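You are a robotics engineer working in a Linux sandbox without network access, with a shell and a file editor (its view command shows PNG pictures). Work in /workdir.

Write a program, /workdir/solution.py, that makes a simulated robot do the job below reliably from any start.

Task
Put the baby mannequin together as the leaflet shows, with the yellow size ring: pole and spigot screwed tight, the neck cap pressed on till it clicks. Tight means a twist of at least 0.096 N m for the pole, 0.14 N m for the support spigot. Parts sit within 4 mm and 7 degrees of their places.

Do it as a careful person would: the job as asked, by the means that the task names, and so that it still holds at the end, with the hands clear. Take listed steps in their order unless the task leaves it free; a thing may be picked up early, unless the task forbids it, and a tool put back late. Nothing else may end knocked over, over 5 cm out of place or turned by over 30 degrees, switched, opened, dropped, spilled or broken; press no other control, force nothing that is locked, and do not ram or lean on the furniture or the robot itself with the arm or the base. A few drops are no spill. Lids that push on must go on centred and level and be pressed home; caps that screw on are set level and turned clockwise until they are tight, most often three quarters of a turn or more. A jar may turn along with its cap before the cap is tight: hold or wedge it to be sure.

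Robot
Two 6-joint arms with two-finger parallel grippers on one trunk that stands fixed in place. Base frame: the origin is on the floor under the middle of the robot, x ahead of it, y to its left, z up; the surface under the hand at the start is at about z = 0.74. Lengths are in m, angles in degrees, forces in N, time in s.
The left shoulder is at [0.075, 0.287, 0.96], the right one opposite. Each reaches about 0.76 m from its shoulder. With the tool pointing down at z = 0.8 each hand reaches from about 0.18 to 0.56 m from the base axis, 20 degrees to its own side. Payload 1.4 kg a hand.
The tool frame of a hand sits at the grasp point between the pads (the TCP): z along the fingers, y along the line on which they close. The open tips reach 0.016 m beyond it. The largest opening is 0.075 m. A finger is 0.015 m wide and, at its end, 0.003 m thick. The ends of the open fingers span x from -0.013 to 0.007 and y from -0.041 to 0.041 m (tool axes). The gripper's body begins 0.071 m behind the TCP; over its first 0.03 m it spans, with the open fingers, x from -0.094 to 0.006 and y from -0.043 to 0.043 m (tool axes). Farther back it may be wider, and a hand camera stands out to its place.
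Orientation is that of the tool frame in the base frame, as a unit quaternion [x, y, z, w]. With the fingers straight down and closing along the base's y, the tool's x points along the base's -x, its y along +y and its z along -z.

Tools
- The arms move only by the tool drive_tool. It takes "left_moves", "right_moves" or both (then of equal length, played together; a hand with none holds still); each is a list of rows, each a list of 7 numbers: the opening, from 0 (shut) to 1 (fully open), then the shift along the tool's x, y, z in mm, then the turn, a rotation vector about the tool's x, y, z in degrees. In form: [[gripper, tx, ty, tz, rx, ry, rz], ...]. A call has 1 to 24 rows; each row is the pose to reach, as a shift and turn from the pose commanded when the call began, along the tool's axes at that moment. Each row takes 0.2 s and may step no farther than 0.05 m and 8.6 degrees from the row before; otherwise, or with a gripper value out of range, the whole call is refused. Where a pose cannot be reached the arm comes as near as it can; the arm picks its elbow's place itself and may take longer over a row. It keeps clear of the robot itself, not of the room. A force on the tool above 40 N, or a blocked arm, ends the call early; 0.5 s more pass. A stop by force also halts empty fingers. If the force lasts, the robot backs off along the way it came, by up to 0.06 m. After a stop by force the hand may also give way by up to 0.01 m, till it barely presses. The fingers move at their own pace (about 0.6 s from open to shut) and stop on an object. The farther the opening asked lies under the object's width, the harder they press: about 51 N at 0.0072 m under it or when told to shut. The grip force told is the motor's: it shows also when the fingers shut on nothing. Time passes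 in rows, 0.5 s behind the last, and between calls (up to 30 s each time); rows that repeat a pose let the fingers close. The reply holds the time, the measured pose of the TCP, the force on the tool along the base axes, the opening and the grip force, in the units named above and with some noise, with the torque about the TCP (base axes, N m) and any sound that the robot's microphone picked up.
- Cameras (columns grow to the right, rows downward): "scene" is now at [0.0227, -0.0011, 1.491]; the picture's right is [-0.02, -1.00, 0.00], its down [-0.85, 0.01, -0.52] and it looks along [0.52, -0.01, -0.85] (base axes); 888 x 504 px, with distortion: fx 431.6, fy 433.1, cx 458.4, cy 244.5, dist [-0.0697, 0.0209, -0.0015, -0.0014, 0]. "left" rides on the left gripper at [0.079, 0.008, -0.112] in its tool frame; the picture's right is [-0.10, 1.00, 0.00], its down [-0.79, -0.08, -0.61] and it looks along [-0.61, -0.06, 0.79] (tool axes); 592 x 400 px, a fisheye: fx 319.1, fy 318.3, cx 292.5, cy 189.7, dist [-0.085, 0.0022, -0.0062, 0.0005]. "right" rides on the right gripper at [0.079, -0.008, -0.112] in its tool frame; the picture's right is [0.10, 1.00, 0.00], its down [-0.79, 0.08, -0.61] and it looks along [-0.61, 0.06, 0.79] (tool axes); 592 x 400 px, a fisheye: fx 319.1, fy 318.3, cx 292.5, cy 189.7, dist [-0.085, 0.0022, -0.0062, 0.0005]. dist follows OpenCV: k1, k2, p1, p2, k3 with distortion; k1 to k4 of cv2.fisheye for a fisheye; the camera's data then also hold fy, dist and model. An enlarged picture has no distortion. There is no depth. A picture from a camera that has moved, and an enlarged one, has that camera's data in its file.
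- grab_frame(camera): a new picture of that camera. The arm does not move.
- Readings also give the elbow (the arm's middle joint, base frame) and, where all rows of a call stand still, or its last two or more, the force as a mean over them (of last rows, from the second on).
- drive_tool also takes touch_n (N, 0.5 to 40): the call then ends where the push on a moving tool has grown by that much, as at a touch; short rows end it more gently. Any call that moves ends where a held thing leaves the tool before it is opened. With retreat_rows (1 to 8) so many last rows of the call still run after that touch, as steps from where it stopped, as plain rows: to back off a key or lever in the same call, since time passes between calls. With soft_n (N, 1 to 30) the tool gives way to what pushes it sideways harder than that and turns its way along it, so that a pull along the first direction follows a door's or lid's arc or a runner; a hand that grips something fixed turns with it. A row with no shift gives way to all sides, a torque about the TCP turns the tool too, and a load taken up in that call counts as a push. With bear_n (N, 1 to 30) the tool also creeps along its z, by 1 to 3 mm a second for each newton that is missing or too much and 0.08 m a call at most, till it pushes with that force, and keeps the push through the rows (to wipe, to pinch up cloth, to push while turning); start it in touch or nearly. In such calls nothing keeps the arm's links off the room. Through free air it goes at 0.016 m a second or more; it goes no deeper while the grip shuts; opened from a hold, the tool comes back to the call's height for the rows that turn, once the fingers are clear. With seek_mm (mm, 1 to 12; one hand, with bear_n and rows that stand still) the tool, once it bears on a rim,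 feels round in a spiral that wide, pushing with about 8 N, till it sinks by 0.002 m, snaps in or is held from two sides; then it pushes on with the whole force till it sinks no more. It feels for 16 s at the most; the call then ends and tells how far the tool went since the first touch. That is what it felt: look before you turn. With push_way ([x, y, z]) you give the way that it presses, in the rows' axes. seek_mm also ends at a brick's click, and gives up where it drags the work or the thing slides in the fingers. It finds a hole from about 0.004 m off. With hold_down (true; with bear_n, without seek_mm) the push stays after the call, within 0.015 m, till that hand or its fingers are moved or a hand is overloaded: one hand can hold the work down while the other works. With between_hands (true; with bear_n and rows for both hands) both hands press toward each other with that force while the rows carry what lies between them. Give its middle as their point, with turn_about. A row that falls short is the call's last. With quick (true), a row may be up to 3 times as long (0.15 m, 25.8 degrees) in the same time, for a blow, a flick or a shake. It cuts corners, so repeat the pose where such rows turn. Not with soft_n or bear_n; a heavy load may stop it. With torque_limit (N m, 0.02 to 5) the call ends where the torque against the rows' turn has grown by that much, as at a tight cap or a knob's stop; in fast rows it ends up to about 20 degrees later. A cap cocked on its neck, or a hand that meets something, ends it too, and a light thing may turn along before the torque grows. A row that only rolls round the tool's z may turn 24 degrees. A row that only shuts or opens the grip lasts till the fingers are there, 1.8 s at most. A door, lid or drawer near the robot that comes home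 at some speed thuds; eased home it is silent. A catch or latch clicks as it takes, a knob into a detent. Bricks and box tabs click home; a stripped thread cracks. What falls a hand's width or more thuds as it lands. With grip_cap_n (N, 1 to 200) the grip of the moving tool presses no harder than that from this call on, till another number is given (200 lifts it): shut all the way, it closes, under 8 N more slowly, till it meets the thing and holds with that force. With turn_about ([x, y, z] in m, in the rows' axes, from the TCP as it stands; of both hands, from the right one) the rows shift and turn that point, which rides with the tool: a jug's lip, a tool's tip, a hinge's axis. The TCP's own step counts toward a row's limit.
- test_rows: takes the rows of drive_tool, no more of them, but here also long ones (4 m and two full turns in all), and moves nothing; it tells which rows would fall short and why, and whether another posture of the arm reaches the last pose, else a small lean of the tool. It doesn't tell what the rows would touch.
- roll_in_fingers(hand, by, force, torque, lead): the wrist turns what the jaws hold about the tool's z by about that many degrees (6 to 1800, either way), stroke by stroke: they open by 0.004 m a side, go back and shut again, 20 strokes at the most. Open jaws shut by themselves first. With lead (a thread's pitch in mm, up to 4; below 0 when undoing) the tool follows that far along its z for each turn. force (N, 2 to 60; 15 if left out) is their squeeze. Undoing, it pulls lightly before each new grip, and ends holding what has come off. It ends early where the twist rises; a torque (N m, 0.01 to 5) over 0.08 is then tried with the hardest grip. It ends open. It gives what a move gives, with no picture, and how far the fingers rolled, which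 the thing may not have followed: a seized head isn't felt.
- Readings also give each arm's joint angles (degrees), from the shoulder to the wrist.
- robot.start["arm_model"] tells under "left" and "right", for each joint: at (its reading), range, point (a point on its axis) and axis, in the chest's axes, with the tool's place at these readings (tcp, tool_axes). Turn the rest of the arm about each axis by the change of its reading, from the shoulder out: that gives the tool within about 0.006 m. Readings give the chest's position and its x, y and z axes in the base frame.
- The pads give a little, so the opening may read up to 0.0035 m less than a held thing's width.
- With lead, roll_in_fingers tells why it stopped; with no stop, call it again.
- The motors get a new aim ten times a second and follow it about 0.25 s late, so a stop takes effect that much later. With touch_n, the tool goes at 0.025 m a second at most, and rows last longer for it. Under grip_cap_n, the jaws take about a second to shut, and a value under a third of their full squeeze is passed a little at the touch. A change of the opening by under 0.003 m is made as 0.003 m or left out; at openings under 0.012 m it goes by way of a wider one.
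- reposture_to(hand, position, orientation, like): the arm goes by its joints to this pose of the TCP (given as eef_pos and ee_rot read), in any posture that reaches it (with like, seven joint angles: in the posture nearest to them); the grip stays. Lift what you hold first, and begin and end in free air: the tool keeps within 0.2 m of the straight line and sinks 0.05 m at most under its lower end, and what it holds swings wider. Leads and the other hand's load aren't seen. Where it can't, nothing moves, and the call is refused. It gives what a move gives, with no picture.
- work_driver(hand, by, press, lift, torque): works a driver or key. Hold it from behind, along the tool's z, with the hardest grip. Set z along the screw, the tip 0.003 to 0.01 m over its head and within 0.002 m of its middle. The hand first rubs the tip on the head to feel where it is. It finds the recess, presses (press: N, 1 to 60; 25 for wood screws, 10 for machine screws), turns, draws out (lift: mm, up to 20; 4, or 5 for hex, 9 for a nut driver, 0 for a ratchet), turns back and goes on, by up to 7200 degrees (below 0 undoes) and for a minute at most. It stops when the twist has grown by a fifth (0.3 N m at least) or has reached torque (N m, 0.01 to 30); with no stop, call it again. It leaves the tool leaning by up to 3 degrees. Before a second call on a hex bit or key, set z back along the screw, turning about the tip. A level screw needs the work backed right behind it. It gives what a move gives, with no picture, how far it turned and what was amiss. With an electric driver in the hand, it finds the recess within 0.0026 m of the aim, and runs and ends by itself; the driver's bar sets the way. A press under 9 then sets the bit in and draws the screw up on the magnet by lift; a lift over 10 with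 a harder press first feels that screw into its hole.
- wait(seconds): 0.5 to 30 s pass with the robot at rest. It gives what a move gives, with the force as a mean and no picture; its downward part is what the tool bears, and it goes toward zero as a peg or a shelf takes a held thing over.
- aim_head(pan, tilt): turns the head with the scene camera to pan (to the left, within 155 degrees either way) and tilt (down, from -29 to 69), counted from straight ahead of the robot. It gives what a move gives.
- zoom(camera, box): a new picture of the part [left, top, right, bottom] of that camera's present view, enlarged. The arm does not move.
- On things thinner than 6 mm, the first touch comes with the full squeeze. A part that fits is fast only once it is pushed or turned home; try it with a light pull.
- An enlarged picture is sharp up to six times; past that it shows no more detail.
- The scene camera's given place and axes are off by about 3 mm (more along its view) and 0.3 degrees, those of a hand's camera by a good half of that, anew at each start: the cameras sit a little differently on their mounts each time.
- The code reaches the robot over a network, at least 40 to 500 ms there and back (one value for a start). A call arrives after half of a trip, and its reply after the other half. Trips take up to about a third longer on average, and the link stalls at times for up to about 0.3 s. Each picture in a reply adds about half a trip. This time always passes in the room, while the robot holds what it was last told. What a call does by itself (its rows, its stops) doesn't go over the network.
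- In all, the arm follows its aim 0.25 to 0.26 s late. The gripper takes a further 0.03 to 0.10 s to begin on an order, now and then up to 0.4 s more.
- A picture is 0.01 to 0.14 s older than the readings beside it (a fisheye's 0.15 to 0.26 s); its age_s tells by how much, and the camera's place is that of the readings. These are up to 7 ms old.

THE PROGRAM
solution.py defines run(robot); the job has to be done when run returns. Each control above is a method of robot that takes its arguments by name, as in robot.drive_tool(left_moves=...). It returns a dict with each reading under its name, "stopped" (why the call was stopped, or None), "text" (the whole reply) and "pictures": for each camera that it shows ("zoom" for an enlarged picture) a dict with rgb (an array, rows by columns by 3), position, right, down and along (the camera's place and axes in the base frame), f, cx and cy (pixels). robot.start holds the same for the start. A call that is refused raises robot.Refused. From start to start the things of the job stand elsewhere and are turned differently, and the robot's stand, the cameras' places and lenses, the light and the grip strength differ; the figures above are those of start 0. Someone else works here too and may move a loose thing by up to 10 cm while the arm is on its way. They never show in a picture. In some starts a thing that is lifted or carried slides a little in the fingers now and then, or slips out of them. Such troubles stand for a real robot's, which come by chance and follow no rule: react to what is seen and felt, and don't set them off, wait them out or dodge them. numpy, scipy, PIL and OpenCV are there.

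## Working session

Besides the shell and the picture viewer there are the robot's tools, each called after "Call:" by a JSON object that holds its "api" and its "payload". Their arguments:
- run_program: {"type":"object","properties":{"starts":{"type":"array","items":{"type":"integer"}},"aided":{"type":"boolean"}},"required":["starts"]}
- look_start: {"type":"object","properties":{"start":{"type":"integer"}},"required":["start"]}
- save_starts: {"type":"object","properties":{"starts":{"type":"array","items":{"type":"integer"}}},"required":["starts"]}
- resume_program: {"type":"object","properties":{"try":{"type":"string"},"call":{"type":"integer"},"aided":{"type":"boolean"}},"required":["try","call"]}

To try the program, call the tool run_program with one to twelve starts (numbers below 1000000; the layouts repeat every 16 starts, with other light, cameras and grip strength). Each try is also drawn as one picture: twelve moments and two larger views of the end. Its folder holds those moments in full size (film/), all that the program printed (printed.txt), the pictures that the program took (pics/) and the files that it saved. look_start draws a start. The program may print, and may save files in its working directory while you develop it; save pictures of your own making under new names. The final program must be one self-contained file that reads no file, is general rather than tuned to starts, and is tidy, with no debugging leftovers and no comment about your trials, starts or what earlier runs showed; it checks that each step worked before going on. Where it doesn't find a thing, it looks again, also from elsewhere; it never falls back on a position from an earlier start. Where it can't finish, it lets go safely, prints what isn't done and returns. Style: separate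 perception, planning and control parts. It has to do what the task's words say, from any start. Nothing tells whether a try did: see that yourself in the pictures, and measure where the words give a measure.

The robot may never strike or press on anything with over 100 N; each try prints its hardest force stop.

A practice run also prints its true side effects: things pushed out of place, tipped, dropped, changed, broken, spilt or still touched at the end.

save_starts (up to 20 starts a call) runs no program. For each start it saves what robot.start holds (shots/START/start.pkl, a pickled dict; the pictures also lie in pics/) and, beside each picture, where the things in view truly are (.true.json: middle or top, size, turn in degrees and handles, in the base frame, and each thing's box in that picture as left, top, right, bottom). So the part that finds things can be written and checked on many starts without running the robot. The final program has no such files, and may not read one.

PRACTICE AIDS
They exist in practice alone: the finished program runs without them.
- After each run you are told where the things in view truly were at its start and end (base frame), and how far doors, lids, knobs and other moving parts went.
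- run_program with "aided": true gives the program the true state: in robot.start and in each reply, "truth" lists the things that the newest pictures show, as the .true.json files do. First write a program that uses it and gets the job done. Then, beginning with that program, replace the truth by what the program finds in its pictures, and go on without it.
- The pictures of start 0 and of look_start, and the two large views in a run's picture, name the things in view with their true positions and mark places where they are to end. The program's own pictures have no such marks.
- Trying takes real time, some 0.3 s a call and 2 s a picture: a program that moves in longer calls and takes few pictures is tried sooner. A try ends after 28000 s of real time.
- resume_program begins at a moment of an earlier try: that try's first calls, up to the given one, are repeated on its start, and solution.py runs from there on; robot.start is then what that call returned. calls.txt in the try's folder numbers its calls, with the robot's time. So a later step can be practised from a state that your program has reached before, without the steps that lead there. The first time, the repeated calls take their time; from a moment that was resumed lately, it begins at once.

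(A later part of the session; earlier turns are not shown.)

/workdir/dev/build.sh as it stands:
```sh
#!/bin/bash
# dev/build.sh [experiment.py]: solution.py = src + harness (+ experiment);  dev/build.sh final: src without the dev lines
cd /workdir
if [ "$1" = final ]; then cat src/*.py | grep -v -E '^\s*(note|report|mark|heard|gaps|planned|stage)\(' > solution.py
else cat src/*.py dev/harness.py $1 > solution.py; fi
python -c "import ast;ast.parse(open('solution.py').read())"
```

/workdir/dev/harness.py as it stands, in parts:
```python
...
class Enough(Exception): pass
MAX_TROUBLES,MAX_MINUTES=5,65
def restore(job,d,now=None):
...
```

```bash
cd /workdir; grep -h -E '^(=====|PRINT|END|ABORT)' runs/034_start*/out.txt; echo; cat runs/034_start87/out.txt | cut -c1-220 | head -120
```

```text
===== cover1 @40 sim 77 real 124 cpu 43
===== pole1 @91 sim 172 real 256 cpu 56
===== yellow1 @260 sim 498 real 679 cpu 86
ABORTED
END sim 498.0 real 679 cpu 86 MB 349 {'drive_tool': (161, 461), 'aim_head': (1, 1), 'grab_frame': (45, 70), 'zoom': (53, 60)}
===== cover1 @40 sim 77 real 122 cpu 45
===== pole1 @113 sim 214 real 293 cpu 64
===== yellow1 @282 sim 519 real 681 cpu 91
ABORTED
END sim 518.7 real 681 cpu 91 MB 394 {'drive_tool': (170, 457), 'aim_head': (1, 1), 'grab_frame': (47, 68), 'zoom': (64, 60)}

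  seek 1 ['<cap [ 567 -229  753] y102 t0 err [2.8 4.2 0.4] t0>', '<arm [555 -28 764] y28 t102 err [2.3 3.9 1.7] t101>', '<yellow [ 739 -131  749] y28 t0 err [4.  4.2 0. ] t0>', '<neck [ 470 -293  761] y-149 t0 err [2.2 4
  locate left 0.84 241.2 [  1.02   2.9   -2.44 -61.6  -41.02  27.09]
  locate left 0.76 276.06 [-1.89 -1.32 -1.18  1.68 -4.5   0.93]
  locate left 0.79 406.34 [ 0.5   0.56  1.03  3.04 -4.8  -0.37]
  locate left 0.77 504.49 [-0.19  0.49  1.93 -0.26 -0.32 -1.16]
  locate right 0.73 210.82 [ -5.53  -0.02  -4.9   36.64  19.72 -13.02]
  locate right 0.75 348.55 [-1.03 -1.04 -0.05  4.85 -9.55 -4.12]
  locate right 0.73 437.32 [-0.57 -1.02 -0.19  0.75 -2.36  3.88]
  locate right 0.73 336.28 [ 1.05  0.01  0.88 -1.   -3.27  1.32]
  seek 9 ['<arm [555 -28 764] y28 t102 err [3.7 3.9 0.8] t101>', '<spigot [ 456 -130  752] y-81 t95 err [2.9 4.2 0.8] t95>', '<pole [391 188 749] y-110 t90 err [2.5 5.2 0.4] t91>', '<arm [640  26 764] y-96 t95 err [2.9 5
===== cover1 @40 sim 77 real 122 cpu 45
plan foot @45 cpu46 0.28 ['l w24 t30'] True [487 144 741]
    @48 look all 0.76 l3.7 foot [0.77, 0.83] n172 d0.3/0.9 <foot [559 179 756] y86 t0 err [3.6 5.  0.3] t0>
    @51 look all 0.74 l1.0 foot [0.76, 0.83] n165 d0.2/0.8 <foot [559 179 756] y86 t0 err [3.6 4.9 0.4] t0>
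  trimmed [-0.25 -0.36 -0.27 -6.05 -2.71 -3.35]
  width 23.4 23.6 52.1
    @56 look all 0.71 l3.0 foot [0.66, 0.71] n137 d0.4/1.1 <foot [554 180 790] y86 t1 err [3.9 5.  0.3] t1>
    @56 look* all 0.71 l3.0 foot [0.65, 0.71] n137 d0.4/1.2 <foot [554 180 790] y86 t1 err [3.9 5.  0.3] t1>
plan foot @56 cpu50 0.01 ['l w25 t29'] True [487 144 741]
    @59 look all 0.74 l1.0 foot [0.65, 0.66] n124 d2.8/1.1 <foot [474 142 785] y74 t1 err [ 3.1  5.1 -0.5] t1>
    @59 look* all 0.75 l0.9 foot [0.67, 0.66] n126 d3.0/1.6 <foot [474 142 785] y74 t1 err [ 3.2  5.2 -0.6] t1>
  put down [-5.24 -3.71 -1.72 -9.65 22.11 -3.99]
    @68 look all 0.79 l0.6 foot [0.79, 0.86] n184 d1.1/0.7 <foot [478 140 756] y75 t0 err [ 3.8  4.5 -0.3] t0>
plan cover @68 cpu55 3.2 ['r w54 t38'] True [481 144 750]
    @72 look all 0.62 r4.2 cover [0.75, 0.7] n124 d0.3/0.3 <cover [ 422 -192  746] y153 t0 err [2.5 4.4 0. ] t0>
    @75 look all 0.58 r0.9 cover [0.72, 0.65] n92 d0.1/0.3 <cover [ 422 -192  746] y153 t0 err [2.4 4.4 0.1] t0>
  trimmed [-0.25  0.48 -0.53  1.78 -4.24 -0.27]
  width 49.0 54.0 51.7
    @83 look all 0.64 r1.1 cover [0.79, 0.69, 0.74] n153 d0.6/0.9 <cover [ 424 -191  788] y153 t0 err [ 2.7  3.8 -0. ] t1>
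plan cover @83 cpu58 2.45 ['r w51 t39'] True [481 144 750]
    @88 look all 0.70 r0.6 cover [0.78, 0.74, 0.0] n141 d0.6/0.5 <cover [480 147 793] y161 t1 err [3.5 5.1 0.9] t1> foot [0.76, 0.47, 0.81] n108 d0.5/0.4 <foot [478 140 756] y75 t0 err [3.5 4.1 0.6] t0>
    @93 look all 0.69 r1.4 cover [0.78, 0.72] n136 d0.1/0.2 <cover [480 141 780] y161 t10 err [3.5 4.8 0.3] t10> foot [0.69, 0.49] n63 d0.3/0.8 <foot [478 140 756] y75 t0 err [3.4 3.8 0.4] t0>
  @93 hover [-3.88  0.05 12.36] of 12 [ 0.7 -0.3  0.2]
    @98 look all 0.69 r0.8 cover [0.77, 0.73] n137 d0.0/0.1 <cover [478 139 777] y161 t9 err [3.3 4.8 0.8] t9> foot [0.65, 0.46] n60 d0.2/0.1 <foot [478 140 756] y75 t0 err [3.3 3.7 0.4] t0>
  @98 hover [-1.06 -0.24  9.93] of 12 [ 1.3  1.2 -0.6]
  @101 lowered [ 1.95 -0.41 -3.6 ] of 12 [-0.5 -2.   2.9]
  @102 drawn [-0.68 -0.58 -9.16] of 12 [-0.2 -0.2  2.4]
  @104 slid 0 [ -0.78  -0.54 -12.79] of 12 [-3.2 -3.7  1.8]
    @108 look all 0.72 r0.7 cover [0.8, 0.72, 0.0] n131 d0.1/0.2 <cover [479 140 756] y161 t0 err [2.5 4.5 0.1] t0> foot [0.62, 0.51, 0.84] n153 d0.8/1.4 <foot [478 139 756] y75 t0 err [3.8 5.2 0.2] t0>
    @108 look all 0.72 r0.7 cover [0.8, 0.72, 0.0] n132 d0.4/0.6 <cover [479 140 756] y161 t0 err [2.6 4.4 0.1] t0> foot [0.7, 0.68, 0.84] n285 d0.8/1.2 <foot [478 139 756] y75 t0 err [3.9 5.2 0.2] t0>
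  align 0.76 [0.76]
  @108 seen True [  0.01  -0.36 -11.53] of 12 [-1.  -2.2 -0.6]
    @113 look all 0.74 r1.8 cover [0.8, 0.0] n64 d1.4/1.3 <cover [479 140 756] y161 t0 err [3.3 5.1 0.7] t1> foot [0.73, 0.84] n228 d0.3/0.7 <foot [478 139 756] y75 t0 err [3.8 5.2 0.3] t0>
    @113 look all 0.73 r1.5 cover [0.79, 0.0] n65 d1.0/1.0 <cover [479 140 756] y161 t0 err [2.8 4.3 0.8] t1> foot [0.72, 0.84] n227 d0.4/0.1 <foot [478 139 756] y75 t0 err [3.8 5.2 0.3] t0>
  align 0.8 [0.79]
  seat True 0.98 0.98 <cover [479 140 756] y161 t0 err [2.8 4.3 1.2] t1> <foot [478 139 756] y75 t0 err [3.8 5.2 0.7] t0>
===== pole1 @113 sim 214 real 293 cpu 64
    @120 look DENIED all 0.00 neck [0.0] n0 d0.0/0.0 <neck [ 396 -294  761] y-145 t0 err [76.4  5.3  0.5] t0>
    @120 look* DENIED all 0.00 neck [0.0] n0 d0.1/0.0 <neck [ 396 -294  761] y-145 t0 err [76.4  5.4  0.5] t0>
    @120 look DENIED all 0.40 pole [0.4] n9 d0.7/0.5 <pole [384 191 749] y159 t90 err [9.1 2.5 0.3] t91>
    @120 look* all 0.63 pole [0.63] n14 d9.5/8.1 <pole [384 191 749] y159 t90 err [ 6.8  5.5 -3.2] t89>
    @133 look DENIED all 0.00 neck [0.0] n0 d0.0/0.0 <neck [ 396 -294  761] y-145 t0 err [76.4  5.3  0.5] t0>
    @133 look* DENIED all 0.00 neck [0.0] n0 d1.4/0.0 <neck [ 396 -294  761] y-145 t0 err [75.3  4.3  0.5] t0>
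stray <neck [ 396 -294  761] y-145 t0 err [76.4  5.3  0.5] t0>
  seek 1 ['<neck [ 396 -294  761] y-145 t0 err [2.7 4.  0.5] t0>']
plan pole @133 cpu69 3.78 ['l w18 t38'] True [481 144 767]
    @137 look all 0.77 l2.3
  reconsider [0.0, 0.0, 0.56, 0.28, 0.2, 0.1, 0.17, 0.25, 0.1, 0.09, 0.08] 0.73 [0.0] <pole [384 191 749] y159 t90 err [8.6 5.7 1.6] t87> <pole [384 191 749] y159 t90 err [2.4 4.1 0.6] t91>
plan pole @138 cpu73 1.81 ['l w18 t31'] True [481 144 767]
    @141 look all 0.74 l0.4
  reconsider [0.65, 0.34, 0.69, 0.43, 0.16, 0.12, 0.02, 0.17, 0.0, 0.13] 0.74 [0.65, 0.69] <pole [384 191 749] y159 t90 err [2.4 4.1 0.6] t91> <pole [384 191 749] y159 t90 err [2.5 4.4 0.3] t91>
    @142 look all 0.76 l0.1 pole [0.81, 0.87] n51 d0.7/2.3 <pole [384 191 749] y159 t90 err [2.5 4.5 0.3] t90>
    @145 look all 0.76 l0.7 pole [0.73, 0.74] n45 d0.1/2.7 <pole [384 191 749] y159 t90 err [2.4 4.4 0.3] t90>
  trimmed [ 0.59 -0.16 -1.54 -5.02  0.78  2.59]
  width 16.9 18.0 52.4
    @159 look all 0.74 l0.5 pole [0.8, 0.86, 0.74] n60 d0.6/0.8 <pole [385 189 791] y159 t90 err [3.  5.3 0.6] t90>
plan pole @159 cpu79 0.04 ['l w19 t31'] True [481 144 767]
    @164 look all 0.74 l1.1 pole [0.82, 0.85, 0.81] n47 d0.9/0.7 <pole [475 139 824] y-177 t1 err [ 3.3  4.3 -0.3] t1> foot [0.73, 0.65, 0.77] n351 d0.7/0.2 <foot [478 139 756] y75 t0 err [ 3.6  5.2 -0. ] t0>
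    @168 look all 0.72 l1.7 pole [0.76, 0.79] n35 d0.1/0.2 <pole [481 140 813] y-177 t1 err [3.  5.2 0.5] t0> foot [0.71, 0.63] n197 d0.6/0.2 <foot [478 139 756] y75 t0 err [3.9 5.7 0.5] t0>
  @168 hover [-1.74 -1.06  7.27] of 6 [-1.6 -0.2 -2.2]
    @177 look all 0.74 l0.6 pole [0.83, 0.84] n38 d0.0/0.1 <pole [483 138 818] y-178 t2 err [3.2 5.6 0.8] t1> foot [0.71, 0.65] n188 d0.5/0.2 <foot [478 139 756] y75 t0 err [4.  6.3 0.6] t0>
  @177 hover [-5.23  0.26 12.75] of 6 [ 0.5 -0.2 -0.8]
    @181 look all 0.73 l1.0 pole [0.83, 0.81] n38 d0.1/0.2 <pole [483 141 818] y-178 t2 err [3.9 4.9 0.5] t1> foot [0.7, 0.63] n188 d0.1/0.4 <foot [478 139 756] y75 t0 err [4.1 6.3 0.6] t0>
  @181 hover [-4.76 -1.83 12.41] of 6 [-0.1 -0.1 -0.9]
  @184 lowered [ 1.69  0.25 -5.08] of 6 [-0.8 -1.3  0. ]
  @185 slid 0 [ 0.68  1.59 -6.4 ] of 6 [0.1 0.3 3.8]
    @189 look all 0.74 l0.4 pole [0.8, 0.72, 0.82] n44 d0.6/1.5 <pole [478 140 800] y-179 t0 err [2.9 4.3 0.1] t1> foot [0.69, 0.64, 0.78] n334 d1.1/0.1 <foot [478 140 756] y75 t0 err [3.5 4.5 0.2] t0>
    @189 look all 0.74 l0.4 pole [0.77, 0.8, 0.82] n45 d0.3/0.5 <pole [478 140 800] y-179 t0 err [3.2 4.4 0. ] t0> foot [0.71, 0.64, 0.78] n378 d1.1/0.2 <foot [478 140 756] y75 t0 err [3.5 4.5 0.2] t0>
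  align 0.78 [0.79]
  @189 seen True [ 0.23 -0.04 -5.67] of 6 [-0.5  0.5  0.4]
    @194 look all 0.74 l1.0 pole [0.77, 0.85] n67 d0.7/0.4 <pole [478 140 800] y-179 t0 err [3.1 4.5 0.4] t0> foot [0.74, 0.79] n340 d0.6/0.3 <foot [478 140 756] y75 t0 err [3.3 4.7 0.2] t0>
    @194 look all 0.74 l0.9 pole [0.78, 0.85] n68 d0.7/0.3 <pole [478 140 800] y-179 t0 err [3.1 4.5 0.3] t0> foot [0.76, 0.79] n345 d0.6/0.3 <foot [478 140 756] y75 t0 err [3.3 4.7 0.2] t0>
  align 0.81 [0.82]
  seat True 0.73 0.28 <pole [478 140 800] y-179 t0 err [3.1 4.5 1. ] t0> <foot [478 140 756] y75 t0 err [3.3 4.7 0.8] t0>
screw left 94.45 -140.55
    @198 look all 0.75 l0.6 pole [0.7, 0.73] n53 d0.5/0.1 <pole [478 140 800] y-179 t0 err [2.9 4.5 0.3] t0>
    @199 look all 0.77 l0.4 foot [0.77] n207 d0.8/0.1 <foot [478 140 756] y75 t0 err [3.4 3.5 0.5] t0>
  stroke 0.65 [0.06 0.04 0.06 0.04 0.05] 16.9 52.0 <pole [478 140 800] y-179 t0 err [3.  4.  0.3] t0> <foot [478 140 756] y75 t0 err [3.4 3.5 0.6] t0>
    @211 look all 0.76 l0.5 foot [0.76] n199 d0.2/0.1 <foot [478 140 756] y75 t0 err [3.3 3.7 0.6] t0>
  stroke 1.3 [0.02 0.06 0.04 0.09 0.05] 17.1 52.1 <pole [478 140 799] y-55 t0 err [3.  4.2 1.2] t0> <foot [478 140 756] y75 t0 err [3.3 3.7 0.7] t0>
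    @223 look all 0.75 l0.5 foot [0.75] n195 d0.5/0.4 <foot [478 140 756] y75 t0 err [3.2 3.2 0.6] t0>
  stroke 1.96 [0.05 0.07 0.08 0.05 0.06] 17.1 52.0 <pole [478 140 798] y70 t0 err [3.  3.7 2. ] t0> <foot [478 140 756] y75 t0 err [3.2 3.2 0.6] t0>
    @236 look all 0.77 l0.6 foot [0.77] n199 d0.7/0.3 <foot [478 140 756] y75 t0 err [3.  2.6 0.6] t0>
  stroke 2.61 [0.06 0.05 0.05 0.1  0.04] 16.9 52.1 <pole [478 140 798] y-165 t0 err [2.8 3.  1.7] t0> <foot [478 140 756] y75 t0 err [3.  2.6 0.6] t0>
    @248 look all 0.76 l0.3 foot [0.76] n198 d0.3/0.4 <foot [478 140 756] y75 t0 err [3.1 2.2 0.6] t0>
  stroke 3.26 [0.07 0.05 0.04 0.05 0.01] 17.1 52.6 <pole [478 140 797] y-40 t0 err [2.9 2.5 2.5] t0> <foot [478 140 756] y75 t0 err [3.1 2.2 0.6] t0>
    @260 look all 0.76 l0.4 foot [0.76] n199 d0.3/0.3 <foot [478 140 756] y75 t0 err [3.3 2.5 0.6] t0>
  stroke 3.91 [0.05 0.04 0.04 0.07 0.04] 17.3 51.6 <pole [478 140 796] y85 t0 err [3.1 2.7 3.3] t0> <foot [478 140 756] y75 t0 err [3.3 2.5 0.7] t0>
    @273 look all 0.76 l0.6 foot [0.76] n197 d0.4/0.2 <foot [478 140 756] y75 t0 err [3.1 2.1 0.6] t0>
  stroke 4.29 [0.34 0.4  0.36] 16.9 52.1 <pole [478 140 795] y-149 t0 err [2.9 2.1 4.1] t0> <foot [478 140 756] y75 t0 err [3.1 2.1 0.7] t0>
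===== yellow1 @282 sim 519 real 681 cpu 91
ABORTED
END sim 518.7 real 681 cpu 91 MB 394 {'drive_tool': (170, 457), 'aim_head': (1, 1), 'grab_frame': (47, 68), 'zoom': (64, 60)}
```

```bash
cd /workdir; for d in runs/033_start*; do echo $d $(stat -c %y $d/start.pkl | cut -c12-19) $(stat -c %y $d/out.txt | cut -c12-19) $(grep ^END $d/out.txt | cut -c1-60); done; free -m; nproc
```

```text
runs/033_start64 02:34:18 03:29:27 END sim 2021.1 real 3309 cpu 236 MB 658 {'drive_tool': (672,
runs/033_start68 02:34:17 03:32:08 END sim 2212.7 real 3471 cpu 269 MB 805 {'drive_tool': (725,
runs/033_start69 02:34:35 03:19:48 END sim 1564.6 real 2713 cpu 218 MB 753 {'drive_tool': (614,
runs/033_start71 02:34:17 02:55:26 END sim 833.4 real 1269 cpu 239 MB 401 {'drive_tool': (161,
runs/033_start73 02:34:18 02:42:46 END sim 370.4 real 508 cpu 67 MB 350 {'drive_tool': (136, 26
runs/033_start74 02:34:57 03:31:44 END sim 2105.6 real 3407 cpu 237 MB 419 {'drive_tool': (670,
runs/033_start75 02:34:34 03:25:00 END sim 1704.7 real 3026 cpu 288 MB 453 {'drive_tool': (673,
runs/033_start76 02:34:35 03:21:24 END sim 1679.0 real 2809 cpu 243 MB 853 {'drive_tool': (574,
runs/033_start77 02:34:35 03:26:19 END sim 1811.2 real 3104 cpu 249 MB 764 {'drive_tool': (640,
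runs/033_start79 02:34:56 03:43:10 END sim 2467.8 real 4094 cpu 347 MB 657 {'drive_tool': (729,
               total        used        free      shared  buff/cache   available
Mem:            3987         327        3716          13         135        3660
Swap:              0           0           0
2
```

```bash
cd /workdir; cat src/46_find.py
```

```text
# ======================================================================================
# Perception: finding the things
# ======================================================================================

# For each material, the range of warmth, brightness and greenness in which it shows, the table's being zero.
LOOKS = np.array([[(-0.15, 0.14), (-1.3, 0.6), (-0.1, 0.1)], [(0.41, 0.68), (-0.8, 0.9), (-0.04, 0.12)],
                  [(0.93, 1.8), (-1.2, 0.5), (-0.12, 0.14)], [(0.7, 2.6), (-1.2, 0.8), (0.17, 0.9)],
                  [(-1.2, -0.21), (-1.6, 0.2), (-0.25, 0.02)], [(0.7, 1.0), (-0.7, 0.6), (-0.04, 0.15)],
                  [(0.15, 0.42), (-3, -0.15), (-0.08, 0.05)], [(0.14, 0.41), (-1.3, 1.2), (-0.06, 0.05)],
                  [(0.27, 0.48), (-0.3, 0.9), (-0.05, 0.05)], [(9, 9), (9, 9), (9, 9)]], np.float32)
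BLUR = np.array([0.07, 0.25, 0.04], np.float32)
# How far glare widens these ranges downward and upward.
GLARE = np.array([(0.2, 0, 0), (0, 0, 0.1)], np.float32)
# How well a spot counts as explained by each material, whatever it looks like.
CREDIT = np.array([0, 0.4, 0.4, 0.4, 0.4, 0.4, 0.4, 0.6, 0.9, 0.75])


def disc(cells):
    return cv2.getStructuringElement(cv2.MORPH_ELLIPSE, (int(cells) | 1,) * 2)


class Table:
    """A map of the table's top: how far in from its edge each spot is, and where clutter lies."""
    CELL, SIZE, CORNER = 0.004, (350, 500), np.array([0.0, -1.0])

    def __init__(self, view):
        spots = np.moveaxis(np.indices(self.SIZE), 0, -1) * self.CELL + self.CORNER
        self.points = np.dstack([spots, np.full(self.SIZE, TABLE_Z)])
        tones = view.sample(view.project(self.points))[..., :3]
        middle = (np.abs(spots - (0.55, 0)) < (0.2, 0.45)).all(-1)
        plain = (np.abs(tones - np.median(tones[middle], 0)) < (0.13, 0.7, 0.06)).all(-1).astype(np.uint8)
        _, patches, sizes, _ = cv2.connectedComponentsWithStats(cv2.morphologyEx(plain, cv2.MORPH_OPEN, disc(7)))
        large = (patches > 0) & (sizes[patches, cv2.CC_STAT_AREA] * self.CELL ** 2 > 0.008)
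        top = cv2.fillConvexPoly(np.zeros_like(plain), cv2.convexHull(cv2.findNonZero(large.astype(np.uint8))), 1)
        self.inside = self.CELL * np.subtract(*(cv2.distanceTransform(m, cv2.DIST_L2, 5) for m in (top, 1 - top)))
        self.clutter = np.zeros(self.SIZE, bool)

    def index(self, points):
        cells = ((points[..., :2] - self.CORNER) / self.CELL).round().astype(int)
        return tuple(np.moveaxis(cells.clip(0, np.array(self.SIZE) - 1), -1, 0))

    def mark_clutter(self, evidence):
        """Takes for clutter the unknown patches in a view that are wider than any small part."""
        spots, shown = evidence.spots(self.points)
        strange = shown & np.isinf(evidence.depth[spots]) & (evidence.likeness[spots, TABLE] < 0.4)
        cores = cv2.erode((strange | (self.inside < 0.01)).astype(np.uint8), disc(0.1 / self.CELL))
        self.clutter = cv2.dilate(cores & (self.inside > 0.02), disc(0.13 / self.CELL)) > 0

    def relief(self, bodies, highest=0.02):
        """The height of the table and of the things on it, as far as these are flat."""
        heights = np.full(self.SIZE, TABLE_Z)
        for body in bodies:
            if body.name in FLAT or highest > 0.02:
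                points = apply(body.world(), cloud(body.shape))
                points = points[points[:, 2] < TABLE_Z + highest]
                np.maximum.at(heights, self.index(points), points[:, 2])
        return heights

    def unknown_heights(self):
        """How high things of unknown shape may reach: on the clutter and beside the table."""
        beside = (self.inside < 0.02) & (self.points[..., 0] > self.points[self.inside > 0, 0].min() + 0.09)
        return np.where(beside & (self.inside < -0.01), TABLE_Z + 0.12, (self.clutter | beside) * (TABLE_Z + 0.04))

    def spare(self, bodies):
        """How far each spot is from these things, from the clutter and from the edge."""
        free = (self.relief(bodies, 1.0) == TABLE_Z) & ~self.clutter
        return np.minimum(self.CELL * cv2.distanceTransform(free.astype(np.uint8), cv2.DIST_L2, 5), self.inside + 0.01)

    def hideouts(self, search):
        """Points of the table where a thing may lie that a search has not found."""
        unknown = (self.inside > 0.01) & ~self.clutter & (self.relief(search.known, 1.0) == TABLE_Z)
        for evidence in search.evidence:
            spots, shown = evidence.spots(self.points)
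            unknown &= ~(shown & np.isinf(evidence.depth[spots]) & (evidence.likeness[spots, TABLE] > 0.6))
        unknown = cv2.erode((unknown & (self.points[..., 0] < 0.78)).astype(np.uint8), disc(3)) > 0
        return self.points[unknown] + UP * 0.01


class Evidence:
    """What each spot of a view looks like, and how well the things known so far explain it."""

    def __init__(self, view, table, known):
        self.view, self.eye, self.step = view, view.eye(), max(2, int(view.f[0] / 450))
        self.size = view.size // self.step
        whole = view.tones[:self.size[1] * self.step, :self.size[0] * self.step]
        tones = cv2.resize(whole, self.size.tolist(), interpolation=cv2.INTER_AREA).reshape(-1, 4)
        pixels = np.indices(self.size[::-1])[::-1].reshape(2, -1).T * self.step + (self.step - 1) / 2
        self.rays = view.rays(pixels)
        self.ground = self.eye + self.rays * ((TABLE_Z - self.eye[2]) / np.minimum(self.rays[:, 2:], -1e-3))
        cells = table.index(self.ground)
        self.on_table = (table.inside[cells] > 0.006) & ~table.clutter[cells] & view.shows(pixels)
        self.depth, self.material = np.full(len(pixels), np.inf), np.where(self.on_table, TABLE, OTHER)
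        for body in view.screens + list(known):
            self.add(body)
        bare = tones[self.material == TABLE, :3] if (self.material == TABLE).any() else tones[:, :3]
        glare, tones = tones[:, 3:], tones[:, :3] - np.median(bare, 0)
        self.likeness = np.stack([(np.minimum(tones - low + glare * GLARE[0], high - tones + glare * GLARE[1])
                                   / BLUR + 0.5).clip(0, 1).prod(1) for low, high in LOOKS.transpose(0, 2, 1)], 1)

    def add(self, body):
        back = inv(body.world())
        depth, face = body.shape.cast(apply(back, self.eye), self.rays @ back[:3, :3].T)
        nearer = depth < self.depth
        self.depth[nearer], self.material[nearer] = depth[nearer], body.shape.material[face[nearer]]

    def spots(self, points):
        pixels = self.view.project(points)
        shown = self.view.shows(pixels, self.step)
        column, row = np.moveaxis((pixels * shown[..., None] + 0.5).astype(int) // self.step, -1, 0)
        return row * self.size[0] + column, shown

    def surplus(self, spots, material):
        """How much better a material would explain these spots than what is thought to be there."""
        present = self.material[spots]
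        return self.likeness[spots, material] - np.maximum(self.likeness[spots, present], CREDIT[present])

    def weigh(self, points, areas, material):
        """For each set of points, the area by which they explain the view better, and the area that shows."""
        (spots, shown), depth = self.spots(points), norm(points - self.eye)
        areas = (((self.eye - points) * areas).sum(-1) / depth).clip(0) * (shown & (depth < self.depth[spots]))
        return (areas * self.surplus(spots, material)).sum(1), areas.sum(1)


@functools.cache
def sample_of(shape, count=220):
    """Points on the outside of a shape, their areas as vectors, and their materials; the shape shows an area of 1."""
    points, faces = shape.surface(count)
    seen = np.zeros(count, bool)
    for way in unit(np.array(list(itertools.product((-1, 0.1, 1), repeat=3)))):
        eye = shape.centre + way
        seen |= shape.cast(eye, unit(points - eye))[0] > norm(points - eye) - 1e-4
    return points[seen], shape.normals[faces[seen]] * 4 / seen.sum(), shape.material[faces[seen]]


class Search:
    """Looks in some views for things that the known ones do not explain."""

    def __init__(self, views, table, known):
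        self.views, self.table, self.known = views, table, list(known)
        self.evidence = [Evidence(view, table, known) for view in views]
        self.random = np.random.default_rng(len(views))

    def weigh(self, shape, T):
        if len(T) > 200:
            return np.concatenate([self.weigh(shape, part) for part in np.array_split(T, len(T) // 200 + 1)], 1)
        points, areas, material = sample_of(shape)
        points, areas = (a @ np.swapaxes(T[:, :3, :3], 1, 2) for a in (points, areas))
        return np.sum([e.weigh(points + T[:, None, :3, 3], areas, material) for e in self.evidence], 0)

    def _settle(self, shape, R, middles, relief, eyes):
        """Poses with these axes that slide along their lines of sight till they rest on something."""
        spokes = (sample_of(shape)[0] - shape.centre).astype(np.float32) @ np.swapaxes(R, 1, 2).astype(np.float32)
        for _ in range(2):
            points = middles[:, None].astype(np.float32) + spokes
            clearance = (points[..., 2] - relief[self.table.index(points)]).min(1)
            middles = middles - (middles - eyes) * (clearance / (middles - eyes)[:, 2])[:, None]
        return poses(R, middles - R @ shape.centre)

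    def _seeds(self, shape, count):
        """Points at table level, and the eyes that see the shape's main colour there."""
        material, rows = np.bincount(shape.material, shape.areas).argmax(), []
        for e in self.evidence:
            spots = np.flatnonzero(e.on_table & (e.ground[:, 0] < 0.95))
            spots = spots[e.surplus(spots, material) > 0.45]
            rows.append(np.c_[e.ground[spots], np.tile(e.eye, (len(spots), 1))])
        rows = np.concatenate(rows)
        return np.hsplit(self.random.choice(rows, count) if len(rows) else rows, 2)

    def _likelihood(self, name, T):
        """How likely a thing is to rest in these poses: the lower, the likelier, and on the table only."""
        middles = T[:, :3, :3] @ SHAPES[name].centre + T[:, :3, 3]
        raised = (middles[:, 2] - apply(RESTS[name][0], SHAPES[name].centre)[2]).clip(0) / SHAPES[name].radius
        return (self.table.inside[self.table.index(middles)] > -0.008) / (1 + 0.25 * raised)

    @staticmethod
    def _distinct(name, T, worth, count, apart):
        """The best poses, but none that differs little from a better one, and not all at one place."""
        shape, ways, R = SHAPES[name], SYMMETRY.get(name, 0), T[:, :3, :3]
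        facing = R[:, :, 0] if ways == 1 else (R[:, :, 0, None] * R[:, None, :, 0]).reshape(-1, 9) * (ways > 0)
        marks = np.c_[(R @ shape.centre + T[:, :3, 3]) / shape.radius, R[:, :, 2], facing]
        worth, keep = worth.copy(), []
        while worth.max() > 0 and len(keep) < count:
            keep.append(worth.argmax())
            gaps = marks - marks[keep[-1]]
            worth *= (norm(gaps) > apart) * np.where(norm(gaps[:, :3]) < 1.5, 1 - 1.2 / count, 1)
        return keep

    def guesses(self, name, tilted):
        """The poses that explain the most: as the thing usually rests, or tilted anyhow."""
        shape, random = SHAPES[name], self.random
        relief = cv2.erode(self.table.relief(self.known), disc(3))
        middles, eyes = self._seeds(shape, 3000 if tilted else 1500)
        middles = middles + random.normal(0, 0.5 * shape.radius, middles.shape) * random.random((len(middles), 1)) * (1, 1, 0)
        rests = random.choice(np.array(RESTS[name])[:, :3, :3], len(middles))
        R = rotations(UP, random.uniform(0, 2 * np.pi, len(middles))) @ rests
        if tilted and len(R):
            R[::2] = Rotation.random(len(R[::2]), random).as_matrix()
        T, worth = np.zeros((0, 4, 4)), np.zeros(0)
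        for size, count in zip(np.geomspace(1, 0.05, 20), np.geomspace(200, 30, 20)):
            if not len(R):
                return []
            tries = self._settle(shape, R, middles, relief, eyes)
            T, worth = np.r_[T, tries], np.r_[worth, self.weigh(shape, tries)[0] * self._likelihood(name, tries)]
            keep = self._distinct(name, T, worth, count, (0.2 if tilted else 0.03) + size / 2)
            T, worth, eyes, copies = T[keep], worth[keep], self.evidence[0].eye, np.repeat(T[keep], 6, 0)
            turns = random.normal(0, 0.4 * size, (len(copies), 3)) * (tilted, tilted, 1)
            R = rotations(EX, turns[:, 0]) @ rotations(EY, turns[:, 1]) @ rotations(UP, turns[:, 2]) @ copies[:, :3, :3]
            middles = copies[:, :3, :3] @ shape.centre + copies[:, :3, 3]
            middles[:, :2] += random.normal(0, 0.3 * size * shape.radius, (len(R), 2))
        keep = self._distinct(name, T, worth, *((12, 0.5) if tilted else (6, 0.06)))
        return [T[k] for k in keep if worth[k] > 0.4 * worth.max()]

    def judge(self, name, T, tilted):
        """Fits a guess to the edges: how good it then is, and the thing."""
        body = Body(name, SHAPES[name], T)
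        if tilted:
            body.loosen((4, 4, 2), 8)
        else:
            body.T[2, 3] = TABLE_Z
            body.loosen((8, 8, 0.2), (0.1, 0.1, 10))
        fit = Fit(self.views, [body], [Prior(body, body.spread)], self.known, max(4 * MM, 0.12 * body.shape.radius), 70)
        body.surface()
        body.spread = fit.spread_of(body) + body.slack() / 16
        gain, shown = self.weigh(body.shape, body.T[None])[:, 0] + 1e-9
        mark(body, fit.support()[0], gain / shown, shown)
        sure = fit.support()[0] * (gain > 0.2 * shown) * (gain > (0.3 * min(len(self.views), 3) if tilted else 0.06))
        return sure ** 2 * gain / shown ** 0.5 * self._likelihood(name, body.T[None])[0], sure, gain, body

    def gather(self, names, least=0.55):
        """Finds a thing for each name, the surest first, and gives the names that are left."""
        names, anyhow = list(names), False
        while names:
            offers, left = [], len(names)
            for name in dict.fromkeys(names):
                tilted = anyhow or name in LYING
                offers += [self.judge(name, T, tilted) for T in self.guesses(name, tilted)]
            passed = set()
            for _, sure, gain, body in sorted(offers, key=lambda offer: -offer[0]):
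                if sure > least and body.name in names and body.name not in passed:
                    passed.add(body.name)
                    if self.weigh(body.shape, body.T[None])[0, 0] > 0.75 * gain:
                        names.remove(body.name)
                        self.add(body)
            if len(names) == left and (anyhow or set(names) <= set(LYING)):
                break
            anyhow = len(names) == left
        return names

    def add(self, body):
        self.known.append(body)
        for evidence in self.evidence:
            evidence.add(body)
```

```bash
cd /workdir; sed -i 's/MAX_TROUBLES,MAX_MINUTES=5,65/MAX_TROUBLES,MAX_MINUTES=7,75/' dev/harness.py; dev/build.sh; rm -rf src_pre034; cp -r src src_035; tail -3 solution.py
```

```text
    except Enough: note('ABORTED');_print('ABORTED')
    except Exception as e: note(traceback.format_exc());_print('CRASH',repr(e))
    finally: finish(spy)
```

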